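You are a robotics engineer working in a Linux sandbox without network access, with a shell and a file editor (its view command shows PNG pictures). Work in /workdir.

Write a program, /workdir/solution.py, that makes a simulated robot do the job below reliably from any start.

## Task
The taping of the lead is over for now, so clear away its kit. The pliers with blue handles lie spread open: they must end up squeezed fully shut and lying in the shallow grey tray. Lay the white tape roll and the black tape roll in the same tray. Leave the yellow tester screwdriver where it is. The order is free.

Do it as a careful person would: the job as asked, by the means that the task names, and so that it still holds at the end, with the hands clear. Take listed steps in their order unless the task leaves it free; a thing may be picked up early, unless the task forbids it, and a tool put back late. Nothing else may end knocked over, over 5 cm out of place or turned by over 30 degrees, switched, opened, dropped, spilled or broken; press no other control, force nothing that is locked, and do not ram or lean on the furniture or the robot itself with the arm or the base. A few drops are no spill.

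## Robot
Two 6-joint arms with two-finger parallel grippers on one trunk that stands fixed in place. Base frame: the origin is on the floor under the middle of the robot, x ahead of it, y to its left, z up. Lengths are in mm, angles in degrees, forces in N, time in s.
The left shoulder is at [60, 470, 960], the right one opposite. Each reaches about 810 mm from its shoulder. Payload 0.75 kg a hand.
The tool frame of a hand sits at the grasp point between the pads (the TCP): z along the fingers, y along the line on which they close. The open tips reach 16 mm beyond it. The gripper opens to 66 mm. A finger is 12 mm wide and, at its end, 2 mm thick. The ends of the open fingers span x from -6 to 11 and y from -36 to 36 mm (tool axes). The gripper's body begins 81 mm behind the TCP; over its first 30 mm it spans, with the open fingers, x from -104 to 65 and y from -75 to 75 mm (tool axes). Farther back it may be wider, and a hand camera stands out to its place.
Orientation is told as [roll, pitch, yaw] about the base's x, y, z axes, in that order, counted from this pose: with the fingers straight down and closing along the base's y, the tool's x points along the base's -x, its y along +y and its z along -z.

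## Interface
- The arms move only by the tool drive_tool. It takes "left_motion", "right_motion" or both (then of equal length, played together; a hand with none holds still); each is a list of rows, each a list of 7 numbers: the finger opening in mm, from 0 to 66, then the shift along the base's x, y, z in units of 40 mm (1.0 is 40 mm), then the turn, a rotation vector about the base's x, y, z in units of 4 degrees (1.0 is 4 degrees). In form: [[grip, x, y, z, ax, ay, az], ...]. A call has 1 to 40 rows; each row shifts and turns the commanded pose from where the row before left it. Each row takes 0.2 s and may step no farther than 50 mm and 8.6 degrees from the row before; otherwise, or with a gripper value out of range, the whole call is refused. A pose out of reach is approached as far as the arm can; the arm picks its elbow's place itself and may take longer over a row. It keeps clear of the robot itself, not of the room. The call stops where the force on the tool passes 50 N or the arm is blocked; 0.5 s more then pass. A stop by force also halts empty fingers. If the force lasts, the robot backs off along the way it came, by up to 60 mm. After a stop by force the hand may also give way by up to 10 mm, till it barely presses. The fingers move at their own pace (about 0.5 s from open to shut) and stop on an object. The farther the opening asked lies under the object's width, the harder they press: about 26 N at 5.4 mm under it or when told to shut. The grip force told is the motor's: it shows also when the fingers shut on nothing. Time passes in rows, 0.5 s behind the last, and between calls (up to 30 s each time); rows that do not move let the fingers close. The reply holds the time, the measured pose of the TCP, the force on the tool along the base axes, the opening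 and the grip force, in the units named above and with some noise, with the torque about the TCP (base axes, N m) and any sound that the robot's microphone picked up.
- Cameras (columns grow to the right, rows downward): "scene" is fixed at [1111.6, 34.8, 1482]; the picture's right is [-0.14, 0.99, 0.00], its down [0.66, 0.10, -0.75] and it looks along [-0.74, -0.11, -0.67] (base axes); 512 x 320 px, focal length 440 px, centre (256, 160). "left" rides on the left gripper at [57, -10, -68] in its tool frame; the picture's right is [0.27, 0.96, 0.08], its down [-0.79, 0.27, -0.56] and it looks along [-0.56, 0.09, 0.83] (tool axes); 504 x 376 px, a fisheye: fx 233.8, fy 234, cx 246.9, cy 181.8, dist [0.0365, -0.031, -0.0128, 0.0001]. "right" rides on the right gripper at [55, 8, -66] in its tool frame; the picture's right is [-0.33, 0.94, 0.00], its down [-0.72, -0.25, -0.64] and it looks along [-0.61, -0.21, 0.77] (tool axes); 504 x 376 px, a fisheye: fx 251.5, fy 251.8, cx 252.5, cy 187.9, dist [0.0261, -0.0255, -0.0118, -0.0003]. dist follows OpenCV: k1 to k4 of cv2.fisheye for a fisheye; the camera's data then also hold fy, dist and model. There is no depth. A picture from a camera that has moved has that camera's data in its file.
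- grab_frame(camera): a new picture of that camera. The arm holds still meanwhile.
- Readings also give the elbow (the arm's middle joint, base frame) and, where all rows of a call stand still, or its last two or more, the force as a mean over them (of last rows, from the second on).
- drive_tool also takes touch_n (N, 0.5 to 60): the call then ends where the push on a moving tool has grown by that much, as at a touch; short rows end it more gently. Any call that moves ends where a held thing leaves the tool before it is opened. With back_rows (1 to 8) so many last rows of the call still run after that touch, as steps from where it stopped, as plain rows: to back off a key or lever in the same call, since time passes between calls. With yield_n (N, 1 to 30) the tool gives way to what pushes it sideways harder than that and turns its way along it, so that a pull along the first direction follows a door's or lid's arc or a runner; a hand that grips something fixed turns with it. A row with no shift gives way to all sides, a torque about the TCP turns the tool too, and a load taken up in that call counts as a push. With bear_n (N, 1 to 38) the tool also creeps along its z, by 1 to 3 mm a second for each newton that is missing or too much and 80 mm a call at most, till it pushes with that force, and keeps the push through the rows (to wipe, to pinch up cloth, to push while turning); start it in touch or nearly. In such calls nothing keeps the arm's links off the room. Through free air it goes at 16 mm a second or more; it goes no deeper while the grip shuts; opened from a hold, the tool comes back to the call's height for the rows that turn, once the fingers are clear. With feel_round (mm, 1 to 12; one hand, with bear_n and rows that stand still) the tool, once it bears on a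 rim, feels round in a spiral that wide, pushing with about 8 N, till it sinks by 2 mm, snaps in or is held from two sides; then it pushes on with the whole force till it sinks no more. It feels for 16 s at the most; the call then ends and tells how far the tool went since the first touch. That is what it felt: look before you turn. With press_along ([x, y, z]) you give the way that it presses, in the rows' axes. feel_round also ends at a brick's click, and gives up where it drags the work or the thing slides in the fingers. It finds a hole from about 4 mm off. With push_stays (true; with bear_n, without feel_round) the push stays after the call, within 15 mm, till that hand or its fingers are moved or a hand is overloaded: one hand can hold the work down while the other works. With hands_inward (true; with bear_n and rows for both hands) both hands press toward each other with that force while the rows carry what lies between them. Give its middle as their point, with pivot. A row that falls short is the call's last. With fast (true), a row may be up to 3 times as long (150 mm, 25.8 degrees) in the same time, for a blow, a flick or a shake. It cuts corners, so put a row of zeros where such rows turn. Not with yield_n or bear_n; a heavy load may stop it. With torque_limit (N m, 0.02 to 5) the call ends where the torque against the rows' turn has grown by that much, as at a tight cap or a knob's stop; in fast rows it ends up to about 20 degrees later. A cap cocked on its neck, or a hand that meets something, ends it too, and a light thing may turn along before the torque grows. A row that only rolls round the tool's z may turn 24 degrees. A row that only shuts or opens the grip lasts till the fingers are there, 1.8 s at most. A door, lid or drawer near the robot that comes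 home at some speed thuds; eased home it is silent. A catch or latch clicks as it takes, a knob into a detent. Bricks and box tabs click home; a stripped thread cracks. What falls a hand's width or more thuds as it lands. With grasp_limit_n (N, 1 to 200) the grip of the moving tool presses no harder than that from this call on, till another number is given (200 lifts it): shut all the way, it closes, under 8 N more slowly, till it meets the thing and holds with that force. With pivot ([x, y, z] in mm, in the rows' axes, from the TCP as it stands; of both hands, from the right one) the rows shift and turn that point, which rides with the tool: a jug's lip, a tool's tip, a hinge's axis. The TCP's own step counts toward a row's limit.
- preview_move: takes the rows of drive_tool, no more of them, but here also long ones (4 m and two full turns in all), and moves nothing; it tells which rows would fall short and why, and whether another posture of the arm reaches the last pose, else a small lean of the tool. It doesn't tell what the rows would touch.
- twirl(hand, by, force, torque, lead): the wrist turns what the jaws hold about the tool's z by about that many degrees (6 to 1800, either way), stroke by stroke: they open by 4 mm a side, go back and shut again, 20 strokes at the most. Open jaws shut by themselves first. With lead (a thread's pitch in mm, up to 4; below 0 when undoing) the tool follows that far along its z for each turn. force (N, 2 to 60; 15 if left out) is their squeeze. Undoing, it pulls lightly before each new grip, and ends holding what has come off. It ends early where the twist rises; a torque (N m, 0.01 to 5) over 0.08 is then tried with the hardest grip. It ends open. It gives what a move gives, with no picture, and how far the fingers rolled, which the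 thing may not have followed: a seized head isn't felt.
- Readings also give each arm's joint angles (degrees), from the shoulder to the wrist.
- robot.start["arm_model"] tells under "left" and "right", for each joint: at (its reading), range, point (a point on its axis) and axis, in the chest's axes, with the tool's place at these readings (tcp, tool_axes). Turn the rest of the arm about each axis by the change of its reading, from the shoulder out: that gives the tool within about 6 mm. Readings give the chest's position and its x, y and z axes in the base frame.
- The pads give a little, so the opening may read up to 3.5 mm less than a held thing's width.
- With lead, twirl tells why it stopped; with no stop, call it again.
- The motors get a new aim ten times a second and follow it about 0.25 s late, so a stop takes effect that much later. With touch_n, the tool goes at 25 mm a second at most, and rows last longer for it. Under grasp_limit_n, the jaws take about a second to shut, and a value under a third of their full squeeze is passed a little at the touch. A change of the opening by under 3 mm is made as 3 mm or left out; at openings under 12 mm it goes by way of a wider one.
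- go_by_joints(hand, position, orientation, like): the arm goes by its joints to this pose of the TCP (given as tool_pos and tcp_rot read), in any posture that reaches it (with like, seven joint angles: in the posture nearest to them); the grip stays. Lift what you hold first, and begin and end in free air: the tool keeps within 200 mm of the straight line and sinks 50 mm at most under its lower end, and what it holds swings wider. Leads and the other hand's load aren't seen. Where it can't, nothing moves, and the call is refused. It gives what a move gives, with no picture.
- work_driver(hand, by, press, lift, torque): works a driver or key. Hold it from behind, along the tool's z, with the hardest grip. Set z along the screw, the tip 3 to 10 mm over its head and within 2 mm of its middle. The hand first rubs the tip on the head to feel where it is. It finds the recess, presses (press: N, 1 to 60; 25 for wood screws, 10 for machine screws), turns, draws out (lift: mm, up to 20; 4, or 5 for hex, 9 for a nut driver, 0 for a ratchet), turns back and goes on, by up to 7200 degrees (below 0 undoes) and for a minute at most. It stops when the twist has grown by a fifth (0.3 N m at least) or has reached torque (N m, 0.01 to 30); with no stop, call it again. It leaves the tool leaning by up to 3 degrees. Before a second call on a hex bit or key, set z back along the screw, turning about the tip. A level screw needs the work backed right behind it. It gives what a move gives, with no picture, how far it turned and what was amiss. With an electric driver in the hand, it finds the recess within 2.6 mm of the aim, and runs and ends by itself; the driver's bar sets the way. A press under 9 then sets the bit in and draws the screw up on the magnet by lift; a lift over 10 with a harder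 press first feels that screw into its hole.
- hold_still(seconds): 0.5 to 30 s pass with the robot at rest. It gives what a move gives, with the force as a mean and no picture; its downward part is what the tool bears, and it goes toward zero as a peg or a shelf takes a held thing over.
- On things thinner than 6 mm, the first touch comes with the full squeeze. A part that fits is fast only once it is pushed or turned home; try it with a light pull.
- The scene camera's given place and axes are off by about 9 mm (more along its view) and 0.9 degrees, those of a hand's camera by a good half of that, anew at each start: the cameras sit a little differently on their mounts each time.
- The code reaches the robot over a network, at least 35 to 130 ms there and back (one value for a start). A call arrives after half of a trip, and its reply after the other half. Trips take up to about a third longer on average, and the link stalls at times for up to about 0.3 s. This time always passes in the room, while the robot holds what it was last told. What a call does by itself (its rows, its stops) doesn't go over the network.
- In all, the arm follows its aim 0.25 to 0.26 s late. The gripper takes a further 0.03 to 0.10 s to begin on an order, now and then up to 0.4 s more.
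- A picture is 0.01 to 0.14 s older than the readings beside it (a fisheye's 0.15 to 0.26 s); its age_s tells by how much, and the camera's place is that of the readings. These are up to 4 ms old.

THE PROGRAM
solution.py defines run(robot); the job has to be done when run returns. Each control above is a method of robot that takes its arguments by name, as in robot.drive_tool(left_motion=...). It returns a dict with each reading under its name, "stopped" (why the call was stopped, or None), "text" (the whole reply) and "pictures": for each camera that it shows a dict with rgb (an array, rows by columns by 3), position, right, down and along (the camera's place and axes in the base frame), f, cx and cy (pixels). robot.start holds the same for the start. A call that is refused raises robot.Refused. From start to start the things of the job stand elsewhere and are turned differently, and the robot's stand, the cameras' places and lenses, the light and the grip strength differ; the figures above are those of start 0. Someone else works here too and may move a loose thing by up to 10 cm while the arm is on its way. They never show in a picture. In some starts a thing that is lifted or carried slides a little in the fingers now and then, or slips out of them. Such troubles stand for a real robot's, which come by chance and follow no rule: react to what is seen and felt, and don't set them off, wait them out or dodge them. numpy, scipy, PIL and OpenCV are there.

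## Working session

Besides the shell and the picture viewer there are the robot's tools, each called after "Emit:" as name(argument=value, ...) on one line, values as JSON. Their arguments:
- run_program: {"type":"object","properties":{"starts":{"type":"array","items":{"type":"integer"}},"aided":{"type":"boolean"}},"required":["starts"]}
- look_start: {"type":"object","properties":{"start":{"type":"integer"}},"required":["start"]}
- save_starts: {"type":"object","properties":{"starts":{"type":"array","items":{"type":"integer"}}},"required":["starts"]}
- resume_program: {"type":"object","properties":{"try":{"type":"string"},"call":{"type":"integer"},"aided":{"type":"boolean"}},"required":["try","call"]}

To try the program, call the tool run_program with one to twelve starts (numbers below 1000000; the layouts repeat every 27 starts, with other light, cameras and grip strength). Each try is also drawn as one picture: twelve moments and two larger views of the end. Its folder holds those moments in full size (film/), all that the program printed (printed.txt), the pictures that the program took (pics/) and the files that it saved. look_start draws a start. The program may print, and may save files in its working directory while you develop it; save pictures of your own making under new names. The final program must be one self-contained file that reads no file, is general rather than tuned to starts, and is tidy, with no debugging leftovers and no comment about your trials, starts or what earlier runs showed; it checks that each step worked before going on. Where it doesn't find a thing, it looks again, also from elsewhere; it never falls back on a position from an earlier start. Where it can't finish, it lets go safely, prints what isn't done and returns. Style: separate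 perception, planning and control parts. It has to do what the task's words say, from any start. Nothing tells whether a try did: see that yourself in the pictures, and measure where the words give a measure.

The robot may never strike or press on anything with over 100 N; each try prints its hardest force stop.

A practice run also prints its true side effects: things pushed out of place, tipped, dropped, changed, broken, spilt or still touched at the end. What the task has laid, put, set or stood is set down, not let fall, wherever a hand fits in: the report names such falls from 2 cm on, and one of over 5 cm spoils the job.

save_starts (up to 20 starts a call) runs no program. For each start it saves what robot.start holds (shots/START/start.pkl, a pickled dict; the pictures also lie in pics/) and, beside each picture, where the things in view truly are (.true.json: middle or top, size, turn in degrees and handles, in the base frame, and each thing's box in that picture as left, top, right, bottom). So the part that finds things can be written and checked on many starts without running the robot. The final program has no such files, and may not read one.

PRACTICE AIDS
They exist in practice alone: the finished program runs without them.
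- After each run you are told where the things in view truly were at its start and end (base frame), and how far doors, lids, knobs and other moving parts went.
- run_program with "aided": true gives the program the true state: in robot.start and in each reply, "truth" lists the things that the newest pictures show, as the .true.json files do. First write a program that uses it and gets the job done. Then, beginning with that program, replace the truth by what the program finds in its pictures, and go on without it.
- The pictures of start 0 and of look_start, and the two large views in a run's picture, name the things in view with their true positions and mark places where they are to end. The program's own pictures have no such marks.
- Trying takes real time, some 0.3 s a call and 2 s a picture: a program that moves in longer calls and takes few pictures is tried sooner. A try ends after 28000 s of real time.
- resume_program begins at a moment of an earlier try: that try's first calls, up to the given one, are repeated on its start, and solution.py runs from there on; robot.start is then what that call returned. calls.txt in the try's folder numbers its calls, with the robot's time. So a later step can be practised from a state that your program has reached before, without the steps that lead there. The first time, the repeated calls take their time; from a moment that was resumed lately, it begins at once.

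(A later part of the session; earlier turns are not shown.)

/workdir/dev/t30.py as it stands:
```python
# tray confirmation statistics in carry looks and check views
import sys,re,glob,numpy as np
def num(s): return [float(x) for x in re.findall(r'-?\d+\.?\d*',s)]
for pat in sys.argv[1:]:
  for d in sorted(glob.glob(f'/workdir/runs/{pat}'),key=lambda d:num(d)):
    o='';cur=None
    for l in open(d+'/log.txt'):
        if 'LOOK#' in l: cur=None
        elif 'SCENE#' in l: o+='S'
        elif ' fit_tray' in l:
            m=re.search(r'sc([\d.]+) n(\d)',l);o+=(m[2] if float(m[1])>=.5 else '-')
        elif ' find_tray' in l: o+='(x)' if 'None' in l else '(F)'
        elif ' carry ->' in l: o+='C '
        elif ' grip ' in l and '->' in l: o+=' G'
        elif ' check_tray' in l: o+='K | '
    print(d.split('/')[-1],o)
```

Emit:
run_program(starts=[66,67,68,70,71,72,73,75,76,78,79,80], aided=true)

```text
start 66: the program ran to its end; ended at 241 s after 167 calls; force stops 0; side effects: none; picture: runs/027_start66/film.png
truly, at the start (base frame, mm): pliers handle middle [399.0, -285.0, 788.0], turned to 25.0 degrees (shut 0.0, open 32.0); combination pliers middle [361.0, -260.0, 788.0], turned -127.0 degrees; bench tray top [412.0, -35.0, 784.0], turned -99.0 degrees; insulating tape roll middle [308.0, 126.0, 789.0], turned 143.0 degrees; insulating tape roll middle [376.0, 242.0, 789.0], turned 53.0 degrees; bench tray middle [412.0, -35.0, 792.0], turned -99.0 degrees; light bulb middle [637.0, 162.0, 807.0], turned -126.0 degrees
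truly, at the end (base frame, mm): pliers handle middle [407.0, -38.0, 791.0], turned to 0.0 degrees (shut 0.0, open 32.0); combination pliers middle [407.0, -60.0, 791.0], turned 21.0 degrees; bench tray top [412.0, -35.0, 784.0], turned -99.0 degrees; insulating tape roll middle [413.0, 25.0, 792.0], turned -104.0 degrees; insulating tape roll middle [350.0, 11.0, 792.0], turned 109.0 degrees; battery tester slider middle [393.0, 606.0, 808.0], slid to -0.0 (shut 0.0, open 12.0); battery tester middle [418.0, 638.0, 794.0], turned -93.0 degrees; bulb holder switch middle [590.0, 523.0, 850.0], turned to -22.0 degrees (shut -22.0, open 22.0); socket two switch middle [586.0, 431.0, 850.0], turned to -22.0 degrees (shut -22.0, open 22.0); socket one switch middle [582.0, 348.0, 850.0], turned to -22.0 degrees (shut -22.0, open 22.0)
truly, parts that move: pliers handle turns from 0 (shut) to 32 (open) degrees: 25 at the start, -0 to 25 on the way, 0 at the end; battery tester slider slides from 0 (shut) to 12 (open) mm: -0 at the start, -0 to -0 on the way, -0 at the end; top parts chest drawer slides from 0 (shut) to 442 (open) mm: 0 at the start, 0 to 0 on the way, 0 at the end; bulb holder switch turns from -22 (shut) to 22 (open) degrees: -22 at the start, -22 to -22 on the way, -22 at the end; socket two switch turns from -22 (shut) to 22 (open) degrees: -22 at the start, -22 to -22 on the way, -22 at the end; socket one switch turns from -22 (shut) to 22 (open) degrees: -22 at the start, -22 to -22 on the way, -22 at the end; main breaker turns from -32 (shut) to 32 (open) degrees: 32 at the start, 32 to 32 on the way, 32 at the end; second parts chest drawer slides from 0 (shut) to 442 (open) mm: 0 at the start, 0 to 0 on the way, 0 at the end
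The shut pliers and both rolls lie in the tray.
t 241.3 looks 30

start 67: the program ran to its end; ended at 254 s after 179 calls; force stops 0; side effects: none; picture: runs/027_start67/film.png
truly, at the start (base frame, mm): pliers handle middle [394.0, -144.0, 787.0], turned to 25.0 degrees (shut 0.0, open 32.0); combination pliers middle [350.0, -132.0, 787.0], turned -110.0 degrees; bench tray top [382.0, 105.0, 783.0], turned -97.0 degrees; insulating tape roll middle [400.0, 276.0, 788.0], turned 41.0 degrees; insulating tape roll middle [380.0, 361.0, 788.0], turned 61.0 degrees; light bulb middle [576.0, 324.0, 806.0], turned -122.0 degrees; bench tray middle [382.0, 105.0, 791.0], turned -97.0 degrees; hand lamp holder middle [622.0, 289.0, 799.0], turned -122.0 degrees; socket one switch middle [509.0, 505.0, 849.0], turned to -22.0 degrees (shut -22.0, open 22.0); socket two switch middle [507.0, 587.0, 849.0], turned to -22.0 degrees (shut -22.0, open 22.0); hand lamp lead middle [757.0, 143.0, 784.0]
truly, at the end (base frame, mm): pliers handle middle [380.0, 119.0, 790.0], turned to 0.0 degrees (shut 0.0, open 32.0); combination pliers middle [383.0, 97.0, 790.0], turned 28.0 degrees; bench tray top [387.0, 107.0, 783.0], turned -97.0 degrees; insulating tape roll middle [328.0, 159.0, 791.0], turned 19.0 degrees; insulating tape roll middle [426.0, 52.0, 791.0], turned 13.0 degrees; socket one switch middle [509.0, 505.0, 849.0], turned to -22.0 degrees (shut -22.0, open 22.0); light bulb middle [576.0, 324.0, 806.0], turned -122.0 degrees
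truly, parts that move: pliers handle turns from 0 (shut) to 32 (open) degrees: 25 at the start, -0 to 25 on the way, 0 at the end; socket one switch turns from -22 (shut) to 22 (open) degrees: -22 at the start, -22 to -22 on the way, -22 at the end; socket two switch turns from -22 (shut) to 22 (open) degrees: -22 at the start, -22 to -22 on the way, -22 at the end; battery tester slider slides from 0 (shut) to 12 (open) mm: -0 at the start, -0 to -0 on the way, -0 at the end; bulb holder switch turns from -22 (shut) to 22 (open) degrees: -22 at the start, -22 to -22 on the way, -22 at the end; main breaker turns from -32 (shut) to 32 (open) degrees: 32 at the start, 32 to 32 on the way, 32 at the end
The shut pliers and both rolls lie in the tray.
t 253.9 looks 32

start 68: the program ran to its end; ended at 246 s after 178 calls; force stops 0; side effects: none; picture: runs/027_start68/film.png
truly, at the start (base frame, mm): pliers handle middle [568.0, -240.0, 779.0], turned to 25.0 degrees (shut 0.0, open 32.0); combination pliers middle [536.0, -277.0, 779.0], turned -46.0 degrees; bench tray top [504.0, -15.0, 775.0], turned -98.0 degrees; insulating tape roll middle [370.0, 169.0, 780.0], turned 6.0 degrees; insulating tape roll middle [586.0, 281.0, 780.0], turned -34.0 degrees; bench tray middle [504.0, -15.0, 783.0], turned -98.0 degrees; light bulb middle [732.0, 203.0, 799.0], turned -126.0 degrees
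truly, at the end (base frame, mm): pliers handle middle [496.0, -37.0, 782.0], turned to 0.0 degrees (shut 0.0, open 32.0); combination pliers middle [495.0, -61.0, 782.0], turned 16.0 degrees; bench tray top [505.0, -18.0, 775.0], turned -98.0 degrees; insulating tape roll middle [481.0, 44.0, 784.0], turned 113.0 degrees; insulating tape roll middle [437.0, 4.0, 784.0], turned 38.0 degrees
truly, parts that move: pliers handle turns from 0 (shut) to 32 (open) degrees: 25 at the start, -0 to 25 on the way, 0 at the end; battery tester slider slides from 0 (shut) to 13 (open) mm: 0 at the start, 0 to 0 on the way, 0 at the end; socket one switch turns from -22 (shut) to 22 (open) degrees: -22 at the start, -22 to -22 on the way, -22 at the end; socket two switch turns from -22 (shut) to 22 (open) degrees: -22 at the start, -22 to -22 on the way, -22 at the end; bulb holder switch turns from -22 (shut) to 22 (open) degrees: -22 at the start, -22 to -22 on the way, -22 at the end; second parts chest drawer slides from 0 (shut) to 480 (open) mm: 0 at the start, 0 to 0 on the way, 0 at the end; third parts chest drawer slides from 0 (shut) to 480 (open) mm: 0 at the start, 0 to 0 on the way, 0 at the end; main breaker turns from -32 (shut) to 32 (open) degrees: 32 at the start, 32 to 32 on the way, 32 at the end
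The shut pliers and both rolls lie in the tray.
t 246.3 looks 32

start 70: the program ran to its end; ended at 284 s after 192 calls; force stops 0; side effects: none; picture: runs/027_start70/film.png
truly, at the start (base frame, mm): pliers handle middle [339.0, -298.0, 704.0], turned to 25.0 degrees (shut 0.0, open 32.0); combination pliers middle [296.0, -311.0, 704.0], turned -78.0 degrees; bench tray top [378.0, 77.0, 700.0], turned -107.0 degrees; insulating tape roll middle [353.0, 252.0, 705.0], turned -136.0 degrees; insulating tape roll middle [387.0, 324.0, 705.0], turned -86.0 degrees; bench tray middle [378.0, 77.0, 708.0], turned -107.0 degrees; light bulb middle [609.0, 187.0, 723.0], turned -130.0 degrees; hand lamp holder middle [650.0, 146.0, 716.0], turned -130.0 degrees
truly, at the end (base frame, mm): pliers handle middle [385.0, 67.0, 707.0], turned to 0.0 degrees (shut 0.0, open 32.0); combination pliers middle [385.0, 89.0, 707.0], turned -161.0 degrees; bench tray top [381.0, 80.0, 700.0], turned -107.0 degrees; insulating tape roll middle [421.0, 27.0, 708.0], turned 146.0 degrees; insulating tape roll middle [325.0, 132.0, 708.0], turned -116.0 degrees; battery tester slider middle [399.0, 644.0, 721.0], slid to 0.0 (shut 0.0, open 12.0); battery tester middle [427.0, 674.0, 709.0], turned -97.0 degrees; socket one switch middle [568.0, 376.0, 759.0], turned to -22.0 degrees (shut -22.0, open 22.0)
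truly, parts that move: pliers handle turns from 0 (shut) to 32 (open) degrees: 25 at the start, -0 to 25 on the way, 0 at the end; battery tester slider slides from 0 (shut) to 12 (open) mm: 0 at the start, 0 to 0 on the way, 0 at the end; socket one switch turns from -22 (shut) to 22 (open) degrees: -22 at the start, -22 to -22 on the way, -22 at the end; socket two switch turns from -22 (shut) to 22 (open) degrees: -22 at the start, -22 to -22 on the way, -22 at the end; bulb holder switch turns from -22 (shut) to 22 (open) degrees: -22 at the start, -22 to -22 on the way, -22 at the end; main breaker turns from -32 (shut) to 32 (open) degrees: 32 at the start, 32 to 32 on the way, 32 at the end
The shut pliers and both rolls lie in the tray.
t 283.8 looks 34

start 71: the program ran to its end; ended at 239 s after 177 calls; force stops 0; side effects: none; picture: runs/027_start71/film.png
truly, at the start (base frame, mm): pliers handle middle [372.0, -304.0, 707.0], turned to 25.0 degrees (shut 0.0, open 32.0); combination pliers middle [333.0, -281.0, 707.0], turned -124.0 degrees; bench tray top [363.0, -15.0, 703.0], turned 97.0 degrees; insulating tape roll middle [347.0, 244.0, 708.0], turned -160.0 degrees; insulating tape roll middle [448.0, 148.0, 708.0], turned 26.0 degrees; bench tray middle [363.0, -15.0, 710.0], turned 97.0 degrees; light bulb middle [586.0, 211.0, 725.0], turned -117.0 degrees; hand lamp holder middle [635.0, 180.0, 719.0], turned -117.0 degrees; socket two switch middle [496.0, 469.0, 762.0], turned to -22.0 degrees (shut -22.0, open 22.0); hand lamp lead middle [781.0, 44.0, 704.0]
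truly, at the end (base frame, mm): pliers handle middle [351.0, -34.0, 710.0], turned to 0.0 degrees (shut 0.0, open 32.0); combination pliers middle [356.0, -55.0, 710.0], turned 33.0 degrees; bench tray top [362.0, -20.0, 703.0], turned 99.0 degrees; insulating tape roll middle [359.0, 33.0, 711.0], turned -172.0 degrees; insulating tape roll middle [294.0, 6.0, 711.0], turned 28.0 degrees
truly, parts that move: pliers handle turns from 0 (shut) to 32 (open) degrees: 25 at the start, -0 to 25 on the way, 0 at the end; socket two switch turns from -22 (shut) to 22 (open) degrees: -22 at the start, -22 to -22 on the way, -22 at the end; socket one switch turns from -22 (shut) to 22 (open) degrees: -22 at the start, -22 to -22 on the way, -22 at the end; bulb holder switch turns from -22 (shut) to 22 (open) degrees: -22 at the start, -22 to -22 on the way, -22 at the end; main breaker turns from -32 (shut) to 32 (open) degrees: 32 at the start, 32 to 32 on the way, 32 at the end; battery tester slider slides from 0 (shut) to 12 (open) mm: 0 at the start, 0 to 0 on the way, 0 at the end
The shut pliers and both rolls lie in the tray.
t 239.2 looks 31

start 72: the program ran to its end; ended at 243 s after 177 calls; force stops 0; side effects: none; picture: runs/027_start72/film.png
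truly, at the start (base frame, mm): pliers handle middle [437.0, -413.0, 760.0], turned to 25.0 degrees (shut 0.0, open 32.0); combination pliers middle [452.0, -460.0, 760.0], turned 14.0 degrees; bench tray top [391.0, -96.0, 756.0], turned 77.0 degrees; insulating tape roll middle [297.0, 178.0, 761.0], turned -23.0 degrees; insulating tape roll middle [374.0, 152.0, 761.0], turned -16.0 degrees; bench tray middle [391.0, -96.0, 764.0], turned 77.0 degrees; light bulb middle [630.0, 54.0, 781.0], turned -127.0 degrees; socket one switch middle [575.0, 258.0, 819.0], turned to -22.0 degrees (shut -22.0, open 22.0)
truly, at the end (base frame, mm): pliers handle middle [384.0, -109.0, 763.0], turned to 0.0 degrees (shut 0.0, open 32.0); combination pliers middle [380.0, -133.0, 763.0], turned 11.0 degrees; bench tray top [392.0, -97.0, 756.0], turned 77.0 degrees; insulating tape roll middle [319.0, -46.0, 765.0], turned -39.0 degrees; insulating tape roll middle [397.0, -46.0, 765.0], turned -34.0 degrees
truly, parts that move: pliers handle turns from 0 (shut) to 32 (open) degrees: 25 at the start, -0 to 25 on the way, 0 at the end; socket one switch turns from -22 (shut) to 22 (open) degrees: -22 at the start, -22 to -22 on the way, -22 at the end; battery tester slider slides from 0 (shut) to 13 (open) mm: 0 at the start, 0 to 0 on the way, 0 at the end; socket two switch turns from -22 (shut) to 22 (open) degrees: -22 at the start, -22 to -22 on the way, -22 at the end; bulb holder switch turns from -22 (shut) to 22 (open) degrees: -22 at the start, -22 to -22 on the way, -22 at the end; main breaker turns from -32 (shut) to 32 (open) degrees: 32 at the start, 32 to 32 on the way, 32 at the end
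The shut pliers and both rolls lie in the tray.
t 242.7 looks 31

start 73: the program ran to its end; ended at 242 s after 180 calls; force stops 0; side effects: none; picture: runs/027_start73/film.png
truly, at the start (base frame, mm): pliers handle middle [532.0, -301.0, 698.0], turned to 25.0 degrees (shut 0.0, open 32.0); combination pliers middle [498.0, -273.0, 699.0], turned -134.0 degrees; bench tray top [381.0, -74.0, 694.0], turned -95.0 degrees; insulating tape roll middle [347.0, 155.0, 700.0], turned -41.0 degrees; insulating tape roll middle [457.0, 99.0, 700.0], turned -133.0 degrees; bench tray middle [381.0, -74.0, 702.0], turned -95.0 degrees; light bulb middle [569.0, 137.0, 717.0], turned -120.0 degrees; hand lamp holder middle [615.0, 105.0, 710.0], turned -120.0 degrees; socket one switch middle [496.0, 313.0, 753.0], turned to -22.0 degrees (shut -22.0, open 22.0); socket two switch middle [491.0, 393.0, 753.0], turned to -22.0 degrees (shut -22.0, open 22.0); hand lamp lead middle [753.0, -34.0, 696.0]
truly, at the end (base frame, mm): pliers handle middle [381.0, -75.0, 701.0], turned to 0.0 degrees (shut 0.0, open 32.0); combination pliers middle [382.0, -97.0, 701.0], turned 25.0 degrees; bench tray top [385.0, -72.0, 694.0], turned -96.0 degrees; insulating tape roll middle [385.0, -24.0, 702.0], turned -52.0 degrees; insulating tape roll middle [327.0, -33.0, 702.0], turned -158.0 degrees; battery tester slider middle [285.0, 543.0, 715.0], slid to 0.0 (shut 0.0, open 12.0); battery tester middle [307.0, 576.0, 703.0], turned -86.0 degrees; blackened bulb middle [555.0, 487.0, 810.0], turned -86.0 degrees; main breaker middle [513.0, 584.0, 756.0], turned to 32.0 degrees (shut -32.0, open 32.0)
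truly, parts that move: pliers handle turns from 0 (shut) to 32 (open) degrees: 25 at the start, -0 to 25 on the way, 0 at the end; socket one switch turns from -22 (shut) to 22 (open) degrees: -22 at the start, -22 to -22 on the way, -22 at the end; socket two switch turns from -22 (shut) to 22 (open) degrees: -22 at the start, -22 to -22 on the way, -22 at the end; battery tester slider slides from 0 (shut) to 12 (open) mm: 0 at the start, 0 to 0 on the way, 0 at the end; bulb holder switch turns from -22 (shut) to 22 (open) degrees: -22 at the start, -22 to -22 on the way, -22 at the end; main breaker turns from -32 (shut) to 32 (open) degrees: 32 at the start, 32 to 32 on the way, 32 at the end; second parts chest drawer slides from 0 (shut) to 431 (open) mm: 0 at the start, 0 to 0 on the way, 0 at the end; second tool chest drawer slides from 0 (shut) to 431 (open) mm: 0 at the start, 0 to 0 on the way, 0 at the end
The shut pliers and both rolls lie in the tray.
t 242.5 looks 32

start 75: the program ran to its end; ended at 298 s after 208 calls; force stops 0; side effects: none; picture: runs/027_start75/film.png
truly, at the start (base frame, mm): pliers handle middle [617.0, -232.0, 857.0], turned to 25.0 degrees (shut 0.0, open 32.0); combination pliers middle [651.0, -269.0, 857.0], turned 38.0 degrees; bench tray top [441.0, -47.0, 853.0], turned 98.0 degrees; insulating tape roll middle [310.0, 254.0, 859.0], turned 96.0 degrees; insulating tape roll middle [493.0, 172.0, 859.0], turned -31.0 degrees; bench tray middle [441.0, -47.0, 861.0], turned 98.0 degrees; light bulb middle [675.0, 203.0, 878.0], turned -118.0 degrees; hand lamp holder middle [730.0, 168.0, 870.0], turned -118.0 degrees
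truly, at the end (base frame, mm): pliers handle middle [442.0, -67.0, 860.0], turned to 0.0 degrees (shut 0.0, open 32.0); combination pliers middle [447.0, -91.0, 861.0], turned 32.0 degrees; bench tray top [442.0, -47.0, 853.0], turned 98.0 degrees; insulating tape roll middle [366.0, -1.0, 862.0], turned -171.0 degrees; insulating tape roll middle [454.0, 10.0, 862.0], turned -57.0 degrees
truly, parts that move: pliers handle turns from 0 (shut) to 32 (open) degrees: 25 at the start, -0 to 25 on the way, 0 at the end; battery tester slider slides from 0 (shut) to 14 (open) mm: 0 at the start, 0 to 0 on the way, 0 at the end; socket two switch turns from -22 (shut) to 22 (open) degrees: -22 at the start, -22 to -22 on the way, -22 at the end; bulb holder switch turns from -22 (shut) to 22 (open) degrees: -22 at the start, -22 to -22 on the way, -22 at the end; socket one switch turns from -22 (shut) to 22 (open) degrees: -22 at the start, -22 to -22 on the way, -22 at the end; main breaker turns from -32 (shut) to 32 (open) degrees: 32 at the start, 32 to 32 on the way, 32 at the end
The shut pliers and both rolls lie in the tray.
t 297.7 looks 42

start 76: the program ran to its end; ended at 255 s after 183 calls; force stops 0; side effects: none; picture: runs/027_start76/film.png
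truly, at the start (base frame, mm): pliers handle middle [240.0, -389.0, 757.0], turned to 25.0 degrees (shut 0.0, open 32.0); combination pliers middle [288.0, -381.0, 757.0], turned 96.0 degrees; bench tray top [434.0, -158.0, 753.0], turned -107.0 degrees; insulating tape roll middle [324.0, 19.0, 758.0], turned 74.0 degrees; insulating tape roll middle [424.0, 151.0, 758.0], turned 95.0 degrees; bench tray middle [434.0, -158.0, 761.0], turned -107.0 degrees; light bulb middle [592.0, 58.0, 777.0], turned -129.0 degrees; hand lamp holder middle [637.0, 14.0, 770.0], turned -129.0 degrees; socket two switch middle [555.0, 349.0, 815.0], turned to -22.0 degrees (shut -22.0, open 22.0)
truly, at the end (base frame, mm): pliers handle middle [420.0, -146.0, 760.0], turned to 0.0 degrees (shut 0.0, open 32.0); combination pliers middle [421.0, -170.0, 760.0], turned 23.0 degrees; bench tray top [437.0, -156.0, 752.0], turned -107.0 degrees; insulating tape roll middle [497.0, -219.0, 761.0], turned -2.0 degrees; insulating tape roll middle [386.0, -104.0, 761.0], turned 47.0 degrees
truly, parts that move: pliers handle turns from 0 (shut) to 32 (open) degrees: 25 at the start, -0 to 25 on the way, 0 at the end; socket two switch turns from -22 (shut) to 22 (open) degrees: -22 at the start, -22 to -22 on the way, -22 at the end; battery tester slider slides from 0 (shut) to 13 (open) mm: 0 at the start, 0 to 0 on the way, 0 at the end; main breaker turns from -32 (shut) to 32 (open) degrees: 32 at the start, 32 to 32 on the way, 32 at the end; socket one switch turns from -22 (shut) to 22 (open) degrees: -22 at the start, -22 to -22 on the way, -22 at the end; bulb holder switch turns from -22 (shut) to 22 (open) degrees: -22 at the start, -22 to -22 on the way, -22 at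 the end
The shut pliers and both rolls lie in the tray.
t 255.1 looks 35

start 78: the program ran to its end; ended at 272 s after 175 calls; force stops 0; side effects: none; picture: runs/027_start78/film.png
truly, at the start (base frame, mm): pliers handle middle [524.0, -236.0, 703.0], turned to 25.0 degrees (shut 0.0, open 32.0); combination pliers middle [486.0, -257.0, 703.0], turned -66.0 degrees; bench tray top [343.0, -42.0, 699.0], turned -95.0 degrees; insulating tape roll middle [291.0, 133.0, 704.0], turned -116.0 degrees; insulating tape roll middle [287.0, 218.0, 704.0], turned 169.0 degrees; bench tray middle [343.0, -42.0, 706.0], turned -95.0 degrees; light bulb middle [541.0, 166.0, 721.0], turned -122.0 degrees; hand lamp holder middle [586.0, 132.0, 714.0], turned -122.0 degrees; socket one switch middle [475.0, 344.0, 758.0], turned to -22.0 degrees (shut -22.0, open 22.0); socket two switch middle [473.0, 424.0, 758.0], turned to -22.0 degrees (shut -22.0, open 22.0)
truly, at the end (base frame, mm): pliers handle middle [335.0, -46.0, 705.0], turned to 0.0 degrees (shut 0.0, open 32.0); combination pliers middle [353.0, -35.0, 706.0], turned 141.0 degrees; bench tray top [342.0, -43.0, 699.0], turned -95.0 degrees; insulating tape roll middle [394.0, 2.0, 707.0], turned 0.0 degrees; insulating tape roll middle [287.0, -82.0, 707.0], turned 50.0 degrees; battery tester slider middle [274.0, 582.0, 720.0], slid to 0.0 (shut 0.0, open 12.0); blackened bulb middle [540.0, 515.0, 815.0], turned -89.0 degrees; battery tester middle [297.0, 614.0, 708.0], turned -89.0 degrees
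truly, parts that move: pliers handle turns from 0 (shut) to 32 (open) degrees: 25 at the start, -0 to 25 on the way, 0 at the end; socket one switch turns from -22 (shut) to 22 (open) degrees: -22 at the start, -22 to -22 on the way, -22 at the end; socket two switch turns from -22 (shut) to 22 (open) degrees: -22 at the start, -22 to -22 on the way, -22 at the end; battery tester slider slides from 0 (shut) to 12 (open) mm: 0 at the start, 0 to 0 on the way, 0 at the end; bulb holder switch turns from -22 (shut) to 22 (open) degrees: -22 at the start, -22 to -22 on the way, -22 at the end; main breaker turns from -32 (shut) to 32 (open) degrees: 32 at the start, 32 to 32 on the way, 32 at the end
The shut pliers and both rolls lie in the tray.
t 272.1 looks 33

start 79: the program ran to its end; ended at 242 s after 172 calls; force stops 0; side effects: none; picture: runs/027_start79/film.png
truly, at the start (base frame, mm): pliers handle middle [294.0, -334.0, 828.0], turned to 25.0 degrees (shut 0.0, open 32.0); combination pliers middle [322.0, -295.0, 828.0], turned 139.0 degrees; bench tray top [418.0, -67.0, 824.0], turned -87.0 degrees; insulating tape roll middle [447.0, 163.0, 829.0], turned 9.0 degrees; insulating tape roll middle [440.0, 296.0, 829.0], turned -55.0 degrees; bench tray middle [418.0, -67.0, 832.0], turned -87.0 degrees; light bulb middle [645.0, 142.0, 848.0], turned -126.0 degrees
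truly, at the end (base frame, mm): pliers handle middle [425.0, -95.0, 831.0], turned to 0.0 degrees (shut 0.0, open 32.0); combination pliers middle [422.0, -72.0, 831.0], turned -152.0 degrees; bench tray top [415.0, -71.0, 824.0], turned -87.0 degrees; insulating tape roll middle [354.0, -24.0, 832.0], turned -9.0 degrees; insulating tape roll middle [445.0, -16.0, 832.0], turned 3.0 degrees
truly, parts that move: pliers handle turns from 0 (shut) to 32 (open) degrees: 25 at the start, -0 to 25 on the way, 0 at the end; battery tester slider slides from 0 (shut) to 13 (open) mm: 0 at the start, 0 to 0 on the way, 0 at the end; bulb holder switch turns from -22 (shut) to 22 (open) degrees: -22 at the start, -22 to -22 on the way, -22 at the end; socket two switch turns from -22 (shut) to 22 (open) degrees: -22 at the start, -22 to -22 on the way, -22 at the end; socket one switch turns from -22 (shut) to 22 (open) degrees: -22 at the start, -22 to -22 on the way, -22 at the end; main breaker turns from -32 (shut) to 32 (open) degrees: 32 at the start, 32 to 32 on the way, 32 at the end
The shut pliers and both rolls lie in the tray.
t 242.4 looks 32

start 80: the program ran to its end; ended at 327 s after 230 calls; force stops 0; side effects: none; picture: runs/027_start80/film.png
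truly, at the start (base frame, mm): pliers handle middle [359.0, -325.0, 722.0], turned to 25.0 degrees (shut 0.0, open 32.0); combination pliers middle [312.0, -334.0, 722.0], turned -84.0 degrees; bench tray top [460.0, -114.0, 717.0], turned -81.0 degrees; insulating tape roll middle [345.0, 170.0, 723.0], turned 147.0 degrees; insulating tape roll middle [444.0, 198.0, 723.0], turned -5.0 degrees; bench tray middle [460.0, -114.0, 726.0], turned -81.0 degrees; light bulb middle [638.0, 78.0, 742.0], turned -130.0 degrees; socket one switch middle [595.0, 280.0, 778.0], turned to -22.0 degrees (shut -22.0, open 22.0); hand lamp holder middle [682.0, 34.0, 734.0], turned -130.0 degrees
truly, at the end (base frame, mm): pliers handle middle [442.0, -111.0, 725.0], turned to 0.0 degrees (shut 0.0, open 32.0); combination pliers middle [452.0, -132.0, 725.0], turned 47.0 degrees; bench tray top [459.0, -112.0, 717.0], turned -81.0 degrees; insulating tape roll middle [392.0, -76.0, 726.0], turned -131.0 degrees; insulating tape roll middle [504.0, -160.0, 726.0], turned 108.0 degrees; battery tester slider middle [415.0, 566.0, 739.0], slid to 0.0 (shut 0.0, open 13.0); battery tester middle [444.0, 598.0, 727.0], turned -97.0 degrees; bulb holder switch middle [617.0, 463.0, 778.0], turned to -22.0 degrees (shut -22.0, open 22.0); socket two switch middle [605.0, 366.0, 778.0], turned to -22.0 degrees (shut -22.0, open 22.0)
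truly, parts that move: pliers handle turns from 0 (shut) to 32 (open) degrees: 25 at the start, -0 to 25 on the way, 0 at the end; socket one switch turns from -22 (shut) to 22 (open) degrees: -22 at the start, -22 to -22 on the way, -22 at the end; battery tester slider slides from 0 (shut) to 13 (open) mm: 0 at the start, 0 to 0 on the way, 0 at the end; bulb holder switch turns from -22 (shut) to 22 (open) degrees: -22 at the start, -22 to -22 on the way, -22 at the end; socket two switch turns from -22 (shut) to 22 (open) degrees: -22 at the start, -22 to -22 on the way, -22 at the end; main breaker turns from -32 (shut) to 32 (open) degrees: 32 at the start, 32 to 32 on the way, 32 at the end
The shut pliers and both rolls lie in the tray.
t 327.0 looks 40
```

```bash
cd /workdir/dev && cp -r ../src bak/src_027; python sm.py '027_*'; python t30.py '027_*' | grep -E 'S-'
```

```text
027_start66 [25s Pr c5.7 p0] L-0.2 L4.1 [108s Wl c5.0 p15] L-0.3 L1.6 [181s Bl c3.5 p5] L0.3 L3.8
027_start67 [30s Pr c8.4 p25 flip] L0.4 L6.7 [121s Wl c0.0 p0] L-0.4 L-1.5 TRAY+4#20 [185s Bl c0.0 p0] L-0.5 L-0.0
027_start68 [24s Pr c2.2 p-10] L1.1 L0.1 [104s Wl c1.8 p15] L-0.1 L1.6 [178s Bl c3.1 p-10] L0.4 L1.2
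027_start70 [40s Pr c13.7 p25 heel5] L1.5 L10.5 [155s Wl c0.3 p-5] L0.2 L-0.5 TRAY+4#23 [227s Bl c0.0 p0] L-0.4 L-0.5
027_start71 [29s Pr c6.8 p-15] L-1.2 L1.0 [116s Wl c0.7 p0] L-0.4 L-0.6 [178s Bl c0.0 p0] L0.2 L-0.8 TRAY+4#29
027_start72 [27s Pr c0.5 p0] L0.6 L-0.9 [103s Wl c3.8 p5] L0.4 L-0.5 [175s Bl c1.5 p-15] L0.2 L1.7
027_start73 [25s Pr c7.6 p0] L-0.1 L-0.7 [115s Wl c5.3 p-10] L0.3 L-1.2 TRAY+3#21 [182s Bl c0.2 p-5] L0.7 L-1.4
027_start75 [25s Pr c2.0 p-20] L1.1 tilt-p7#8 L0.5 [161s Wl c0.8 p-5] L-1.0 L-0.0 [237s Bl c1.3 p-15] L0.5 L-1.0
027_start76 [27s Pr c11.0 p-5] L-0.3 L-0.1 [104s Wr c0.1 p0] L0.3 L-1.2 [182s Bl c3.9 p-25] L-0.3 L0.6
027_start78 [34s Pr c5.2 p0] L0.7 L12.7 [130s Wl c0.6 p5] L0.9 L3.3 [199s Bl c1.0 p-10] L0.2 L0.4
027_start79 [25s Pr c8.3 p-15 flip] L1.0 L-0.3 [107s Wl c1.3 p-5] L0.2 L3.8 [169s Bl c3.8 p-20] L0.8 L2.6 TRAY+5#30
027_start80 [24s Pr c2.6 p0] L1.9 L-0.7 [108s Wl c12.0 p-20] L-0.5 L-0.3 [190s Bl c8.4 p0 relay] L-1.5 L-0.3 [258s Br c0.2 p0] L0.3 L0.9
```

```bash
cd /workdir && cat dev/build.sh && wc -l src/*.py && cat src/a_head.py src/b_view.py src/c_bench.py
```

```text
#!/bin/sh
cd /workdir; cat src/*.py > dev/sol.py
[ "$1" = dev ] && cat dev/sol.py dev/harness.py > solution.py
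[ "$1" = drop ] && cat dev/sol.py dev/sabotage.py dev/harness.py > solution.py
[ "$1" = moved ] && cat dev/sol.py dev/moved.py dev/harness.py > solution.py
[ "$1" = final ] && cp dev/sol.py solution.py
python -c "import ast;ast.parse(open('dev/sol.py').read())"
   67 src/a_head.py
  186 src/b_view.py
  154 src/c_bench.py
  542 src/d_things.py
  442 src/e_plan.py
  174 src/f_control.py
  367 src/g_job.py
 1932 total
"""Clear away the taping kit: squeeze the pliers shut, lay them and both tape rolls in the tray.

The file has four parts: perception (pictures to things), planning (things to hand poses),
control (hand poses to robot calls) and the job that ties them together.
Lengths are in mm, angles in degrees, forces in N, all in the base frame unless told otherwise.
"""
from copy import copy
from dataclasses import dataclass, replace
from itertools import combinations, product

import cv2
import numpy as np
from scipy import ndimage
from scipy.optimize import least_squares
from scipy.spatial import cKDTree
from scipy.spatial.transform import Rotation

HANDS = ("left", "right")
UP = np.array([0.0, 0.0, 1.0])
LEVEL = (0.0, 0.0)
FINGERS_DOWN = np.diag([-1.0, 1.0, -1.0])
FULL_OPENING = 66.0
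TIP_REACH = 16.0


def turn(axis, angle):
    """Rotation matrix (or a stack of them) about the axis 'x', 'y' or 'z'."""
    angle = np.radians(angle)
    i = "xyz".index(axis)
    j, k = (i + 1) % 3, (i + 2) % 3
    matrix = np.zeros(np.shape(angle) + (3, 3))
    matrix[..., i, i] = 1.0
    matrix[..., j, j] = matrix[..., k, k] = np.cos(angle)
    matrix[..., k, j] = np.sin(angle)
    matrix[..., j, k] = -np.sin(angle)
    return matrix


def from_rotvec(vector):
    return Rotation.from_rotvec(vector, degrees=True).as_matrix()


def to_rotvec(matrix):
    return Rotation.from_matrix(matrix).as_rotvec(degrees=True)


def wrap(angle, period=360.0):
    return (angle + period / 2) % period - period / 2


def length(vector):
    return np.linalg.norm(vector, axis=-1)


def bearing(vector):
    return np.degrees(np.arctan2(vector[..., 1], vector[..., 0]))


def heading(angle):
    """Level unit vector (x, y) at this bearing."""
    return np.stack([np.cos(np.radians(angle)), np.sin(np.radians(angle))], axis=-1)


def at_height(xy, z):
    xy = np.asarray(xy, float)[..., :2]
    return np.concatenate([xy, np.broadcast_to(z, xy.shape[:-1])[..., None]], axis=-1)

# ======================================================================================
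# Perception
# ======================================================================================

LENS_LIMIT = 1.02   # radians off its axis to which a fisheye's picture is usable
UNIT_BALL = np.array([turn("z", a) @ turn("y", b)[0] for a, b in product(range(0, 360, 30), range(-90, 91, 30))])


class View:
    """A picture, the camera that took it, and a mask of the pixels that the robot leaves clear.

    The camera's told orientation errs by a small turn about the pivot.
    """

    def __init__(self, picture):
        self.position = self.pivot = np.array(picture["position"], float)
        self.axes = np.array([picture[name] for name in ("right", "down", "along")], float)
        self.focal = np.array([picture["f"], picture.get("fy", picture["f"])], float)
        self.centre = np.array([picture["cx"], picture["cy"]], float)
        self.dist = picture["dist"] if picture.get("model") == "fisheye" else None
        self.bench = None       # the bench's height, as this camera sees it
        rgb = cv2.GaussianBlur(np.asarray(picture["rgb"], np.float32), (0, 0), 0.6)
        self.light = np.log(rgb.mean(axis=2) + 10.0)
        self.blue = (rgb[..., 2] - rgb[..., :2].max(axis=2)) / (rgb[..., 2] + 15.0)
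        self.clear = np.ones(self.light.shape, np.float32)
        if self.dist is not None:
            rows, columns = np.indices(self.light.shape)
            off_axis = length((np.stack([columns, rows], axis=-1) - self.centre) / self.focal)
            self.clear[off_axis > LENS_LIMIT] = 0.0

    def project(self, points):
        local = (points - self.position) @ self.axes.T
        if self.dist is None:
            gain = 1.0 / np.maximum(local[..., 2], 1.0)
        else:
            aside = length(local[..., :2]) + 1e-9
            angle = np.arctan2(aside, local[..., 2])
            square = np.minimum(angle, 1.2) ** 2
            gain = angle * np.polyval([*self.dist[::-1], 1.0], square) / aside
        return local[..., :2] * gain[..., None] * self.focal + self.centre

    def pixel_size(self, point):
        """Width that one pixel covers at this point."""
        return length(point - self.position) / self.focal[0]

    def sees(self, points):
        return sample(self.clear, self.project(points)) > 0.99

    def hide_hull(self, points):
        pixels = np.clip(self.project(points), -2000, 2000).astype(np.int32)
        cv2.fillConvexPoly(self.clear, cv2.convexHull(pixels), 0.0)

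    def without(self, centres, radii):
        """This view with all that lies behind these balls out of sight."""
        view = copy(self)
        view.clear = self.clear.copy()
        for centre, radius in zip(centres, np.broadcast_to(radii, len(centres))):
            if (centre - self.position) @ self.axes[2] > radius:
                view.hide_hull(centre + radius * UNIT_BALL)
        return view


def sample(image, pixels):
    """The image's values at sub-pixel places; 0 outside it."""
    places = np.reshape(pixels, (-1, 2))[:, ::-1].T
    return ndimage.map_coordinates(image, places, order=1).reshape(np.shape(pixels)[:-1])


def level_grid(middle, reach, step, z):
    """A square of points on a level plane; columns run along x and rows along y."""
    ticks = np.arange(-reach, reach + step / 2, step)
    return at_height(np.stack(np.meshgrid(middle[0] + ticks, middle[1] + ticks), axis=-1), z)


def strokes(start, end, count):
    """Short pieces of an edge, as pairs of points. Its dark side lies to the left of its way."""
    shares = (np.arange(count)[:, None] + np.array([0.5, 0.6])) / count
    return np.asarray(start) + shares[..., None] * (np.asarray(end) - np.asarray(start))


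def seek_edges(view, pieces, search):
    """For each piece: the image normal, the nearby dark-to-light edge, its strength, if in sight."""
    pixels = view.project(pieces)
    way = pixels[:, 1] - pixels[:, 0]
    normal = np.stack([-way[:, 1], way[:, 0]], axis=-1) / (length(way)[:, None] + 1e-9)
    offsets = np.arange(-search - 1.5, search + 1.6, 0.5)
    line = pixels[:, :1] + offsets[:, None] * normal[:, None]
    light, clear = sample(view.light, line), sample(view.clear, line) > 0.99
    rise = (light[:, 6:] + light[:, 4:-2] - light[:, 2:-4] - light[:, :-6]) / 2
    rise *= clear[:, 6:] & clear[:, :-6]
    offsets = offsets[3:-3]
    best = np.argmax(rise * (1.0 - 0.5 * (offsets / search) ** 2), axis=1)
    edge = pixels[:, 0] + offsets[best, None] * normal
    return normal, edge, rise[np.arange(len(best)), best], clear[:, clear.shape[1] // 2]


def fit_outline(views, outline, start, spread, searches):
    """Fit the values of outline(values, view) to the edges in the views, seeking so many mm wide.

    Returns the values and, for each piece of the outline, if it is in sight and if it lies on an edge.
    """
    start = np.asarray(start, float)
    values = start
    for search in searches:
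        targets = []
        for view in views:
            pieces = outline(values, view)
            pixels = np.clip(round(search / view.pixel_size(pieces.mean(axis=(0, 1)))), 2, 40)
            normal, edge, strength, _ = seek_edges(view, pieces, pixels)
            targets.append((view, normal, edge, np.clip((strength - 0.05) / 0.2, 0, 1), max(0.7, pixels / 4)))

        def misfit(trial):
            parts = [(trial - start) / spread]
            for view, normal, edge, weight, slack in targets:
                miss = np.sum((view.project(outline(trial, view)[:, 0]) - edge) * normal, axis=1)
                parts.append(weight * slack * np.arctan(miss / slack))
            return np.concatenate(parts)

        values = least_squares(misfit, values, x_scale=spread, max_nfev=12).x
    found = [seek_edges(view, outline(values, view), 1.5)[2:] for view in views]
    strength, in_sight = (np.array(part) for part in zip(*found))
    return values, in_sight.any(axis=0), np.any(in_sight & (strength > 0.12), axis=0)


# ---- The hand's own fingers -----------------------------------------------------------

# A finger's outline as its camera sees it: tool x, distance outward from the pad, tool z.
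FINGER_OUTLINE = np.array([[14.5, 16.7, -16.0], [8.0, 3.1, 16.2], [7.7, 0.0, 16.0],
                           [-1.0, 0.0, 15.7], [-12.5, 3.2, -16.0]])
# A finger's cross sections: tool z, half width along x, thickness.
FINGER_SECTIONS = np.array([[16.0, 6.0, 3.0], [8.0, 7.5, 7.0], [0.0, 9.0, 10.5], [-8.0, 11.0, 14.0],
                            [-18.0, 13.5, 19.0], [-30.0, 16.0, 28.0], [-42.0, 19.0, 42.0],
                            [-70.0, 22.0, 42.0]])
PAD_MIDDLE = 2.5    # tool x of the pads' middle line


def finger_corners(opening, side, margin=0.0):
    """Points on the four long edges of one finger, in the tool frame."""
    return np.array([[PAD_MIDDLE + along * (half + margin), side * (opening / 2 + out), z + margin]
                     for z, half, thickness in FINGER_SECTIONS
                     for along in (-1, 1) for out in (-margin, thickness + margin)])


def finger_strokes(opening):
    pieces = []
    for side in (-1, 1):
        corners = (FINGER_OUTLINE + [0.0, opening / 2, 0.0]) * [1, side, 1]
        for first, count in ((0, 14), (2, 6), (3, 12)):
            pieces.append(strokes(*corners[first:first + 2][::side], count))
    return np.concatenate(pieces)


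class HandView(View):
    """A hand camera's picture; seat and seat_axes tell how that camera sits in the tool frame."""

    def __init__(self, picture, seat, seat_axes, opening):
        super().__init__(picture)
        self.seat, self.seat_axes, self.opening = seat, seat_axes, opening
        self.rotation = self.read_rotation = self.axes.T @ seat_axes
        self.tcp = self.pivot = self.position - self.rotation @ seat
        self.features = None

    def set_pose(self, mount, skew, shift=0.0):
        """Correct the camera's seat on the tool by mount and the tool's orientation by skew."""
        self.rotation = from_rotvec(skew) @ self.read_rotation
        self.position = self.tcp + shift + self.rotation @ (self.seat + mount)
        self.axes = self.seat_axes @ self.rotation.T

    def hide_fingers(self):
        for side in (-1, 1):
            self.hide_hull(self.tcp + finger_corners(self.opening, side, 1.5) @ self.rotation.T)


def measure_mount(view):
    """How far a hand camera sits from its told place, by its view of the fingers; with a score."""
    pieces = finger_strokes(view.opening)

    def outline(mount, _):
        return view.tcp + (pieces - mount) @ view.rotation.T

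    fits = [fit_outline([view], outline, [x, y, 0.0], np.full(3, 6.0), (5.5, 3.5, 1.7, 1.0))
            for x, y in product((0, -7, 7, -14, 14), (0, -7, 7))]
    mount, _, on_edge = max(fits, key=lambda fit: fit[2].mean())
    return mount, on_edge.mean()


# ---- The bench, known by its speckles -------------------------------------------------

def top_view(view, channel, grid):
    """A channel as it looks on the grid, and where that is in sight; the rest is filled smoothly."""
    pixels = view.project(grid)
    values, seen = sample(channel, pixels), sample(view.clear, pixels) > 0.99
    usual = np.median(values[seen]) if seen.any() else 0.0
    fill = (blurred(values * seen, 12) + 1e-4 * usual) / (blurred(seen, 12) + 1e-4)
    return np.where(seen, values, fill), seen


def blurred(image, sigma):
    return cv2.GaussianBlur(image.astype(np.float32), (0, 0), sigma)


def speckles(view, bench):
    """Marks on the bench: their places, their rays in the camera's axes, and their descriptors."""
    height = view.position[2] - bench
    step = height / 230
    grid = level_grid(view.position + 0.8 * height * view.axes[2], 1.2 * height, step, bench)
    light, seen = top_view(view, view.light, grid)
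    grain = np.clip(128 + 800 * (blurred(light, 0.8) - blurred(light, 6)), 0, 255).astype(np.uint8)
    sift = cv2.SIFT_create(2500, contrastThreshold=0.01)
    found = sift.detect(grain, cv2.erode(seen.astype(np.uint8), np.ones((13, 13))))
    upright = [cv2.KeyPoint(*mark.pt, mark.size, 0, mark.response, mark.octave)
               for mark in {mark.pt: mark for mark in found}.values()]
    if len(upright) < 20:
        return None
    marks, descriptors = sift.compute(grain, upright)
    places = at_height(grid[0, 0, :2] + step * np.array([mark.pt for mark in marks]), bench)
    return places, (places - view.position) @ view.axes.T, descriptors


def shared_speckles(first, second):
    """The rays of the marks that two views have in common; None if they are too few."""
    if first.features is None or second.features is None:
        return None
    (places_a, rays_a, looks_a), (places_b, rays_b, looks_b) = first.features, second.features
    matches = [(best.queryIdx, best.trainIdx) for best, rival in cv2.BFMatcher().knnMatch(looks_a, looks_b, 2)
               if best.distance < 0.8 * rival.distance
               and length(places_a[best.queryIdx] - places_b[best.trainIdx]) < 70]
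    if len(matches) < 20:
        return None
    a, b = np.array(matches).T
    tolerance = 1.2 * max(view.pixel_size(places_a[a].mean(axis=0)) for view in (first, second))
    _, agree = cv2.findHomography(places_a[a, :2], places_b[b, :2], cv2.RANSAC, tolerance)
    kept = np.flatnonzero(agree)
    if len(kept) < 20:
        return None
    kept = kept[::1 + len(kept) // 80]
    return rays_a[a[kept]], rays_b[b[kept]]


def posture_change(first, second):
    """A measure, in mm, of how far the arm has moved between two views."""
    return length(first.tcp - second.tcp) + 5 * length(to_rotvec(first.read_rotation @ second.read_rotation.T))


class HandEye:
    """What one hand's pictures tell of its camera's mount, its true orientation and the bench's height.

    The arm's readings drift with its posture, so the last two are found anew with every picture.
    """

    SKEW_DRIFT, PLACE_DRIFT = 0.003, 0.012      # for each mm of posture change

    def __init__(self, picture, tcp, rotation, bench):
        first = View(picture)
        self.seat, self.seat_axes = (first.position - tcp) @ rotation, first.axes @ rotation
        self.mount, self.mount_score = np.zeros(3), 0.0
        self.skew, self.skew_doubt = np.zeros(3), 3.0
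        self.bench, self.bench_doubt = bench, 60.0
        self.views, self.links = [], []

    @property
    def knows_bench(self):
        return self.bench_doubt < 9.0

    @property
    def overviews(self):
        """The kept views but for the close-ups, after which things get moved."""
        return [view for view in self.views if view.tcp[2] - self.bench > 130.0]

    def take_in(self, picture, opening, load=None):
        """Refine the calibration with a new picture; returns its view, with the pose corrected."""
        view = HandView(picture, self.seat, self.seat_axes, opening)
        if self.mount_score < 0.9 and view.opening > FULL_OPENING - 2:
            mount, score = measure_mount(view)
            if score > max(self.mount_score, 0.7):
                self.mount, self.mount_score = mount, score
        view.set_pose(self.mount, self.skew)
        view.hide_fingers()
        view.features = speckles(view.without(*load.hull()) if load else view, self.bench)
        change = posture_change(self.views[-1], view) if self.views else 0.0
        self.skew_doubt += self.SKEW_DRIFT * change
        self.bench_doubt += self.PLACE_DRIFT * change
        self.views = [old for old in self.views if 20 < length(old.position - view.position) < 300][-3:] + [view]
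        self.links = [link for link in self.links if link[0] in self.views and link[1] in self.views]
        offered = [(old, view, shared_speckles(old, view)) for old in self.views[:-1]]
        sound = [link for link in offered if link[2] is not None and self._adjust([link])[2] < 25]
        self.links += sound
        bench, skew, _ = self._adjust(self.links)
        if sound:
            self.skew, self.skew_doubt = skew, 0.7
            self.bench, self.bench_doubt = bench, 0.018 * (view.position[2] - bench)
        view.set_pose(self.mount, self.skew)
        view.bench = self.bench
        return view

    def _adjust(self, links):
        """Turn and shift the views, and lift the bench, till the shared marks fall together.

        Returns the bench's height, the newest view's skew, and how unlikely the outcome is.
        """
        views = self.views
        changes = np.array([posture_change(a, b) for a, b in zip(views, views[1:])])[:, None]

        def on_bench(view, rays, bench):
            rays = rays @ view.axes
            return view.position + rays * (bench - view.position[2]) / rays[:, 2:]

        def misfit(values):
            bench, (skews, shifts) = values[0], values[1:].reshape(2, -1, 3)
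            for view, skew, shift in zip(views, skews, shifts):
                view.set_pose(self.mount, skew, shift)
            parts = [(bench - self.bench) / self.bench_doubt, (skews[-1] - self.skew) / self.skew_doubt,
                     shifts[-1] / 0.05, np.diff(shifts, axis=0) / (0.3 + self.PLACE_DRIFT * changes),
                     np.diff(skews, axis=0) / (0.15 + self.SKEW_DRIFT * changes)]
            for first, second, rays in links:
                a, b = on_bench(first, rays[0], bench), on_bench(second, rays[1], bench)
                parts.append(np.arcsinh((a - b)[:, :2] / np.hypot(first.pixel_size(a), second.pixel_size(b))[:, None]))
            return np.concatenate([np.ravel(part) for part in parts])

        start = np.r_[self.bench, np.tile(self.skew, len(views)), np.zeros(3 * len(views))]
        values = least_squares(misfit, start, max_nfev=40).x
        rest = misfit(values)
        return values[0], values[1:].reshape(2, -1, 3)[0, -1], rest @ rest - 0.15 * len(rest)


def bare_bench(views, grid):
    """Where on the grid two views show the same speckles, and where two views could have."""
    bare, compared = np.zeros((2,) + grid.shape[:2], bool)
    grains = []
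    for view in views:
        light, seen = top_view(view, view.light, grid)
        steep = view.position[2] - grid[..., 2] > 0.5 * length(view.position - grid)
        grains.append((blurred(light, 0.7) - blurred(light, 2.5), ndimage.binary_erosion(seen, iterations=2) & steep))
    for (a, seen_a), (b, seen_b) in combinations(grains, 2):
        power = np.sqrt(blurred(a * a, 3) * blurred(b * b, 3))
        compared |= seen_a & seen_b
        bare |= seen_a & seen_b & (blurred(a * b, 3) > 0.55 * power) & (power < 0.07 ** 2)
    return bare, compared
```

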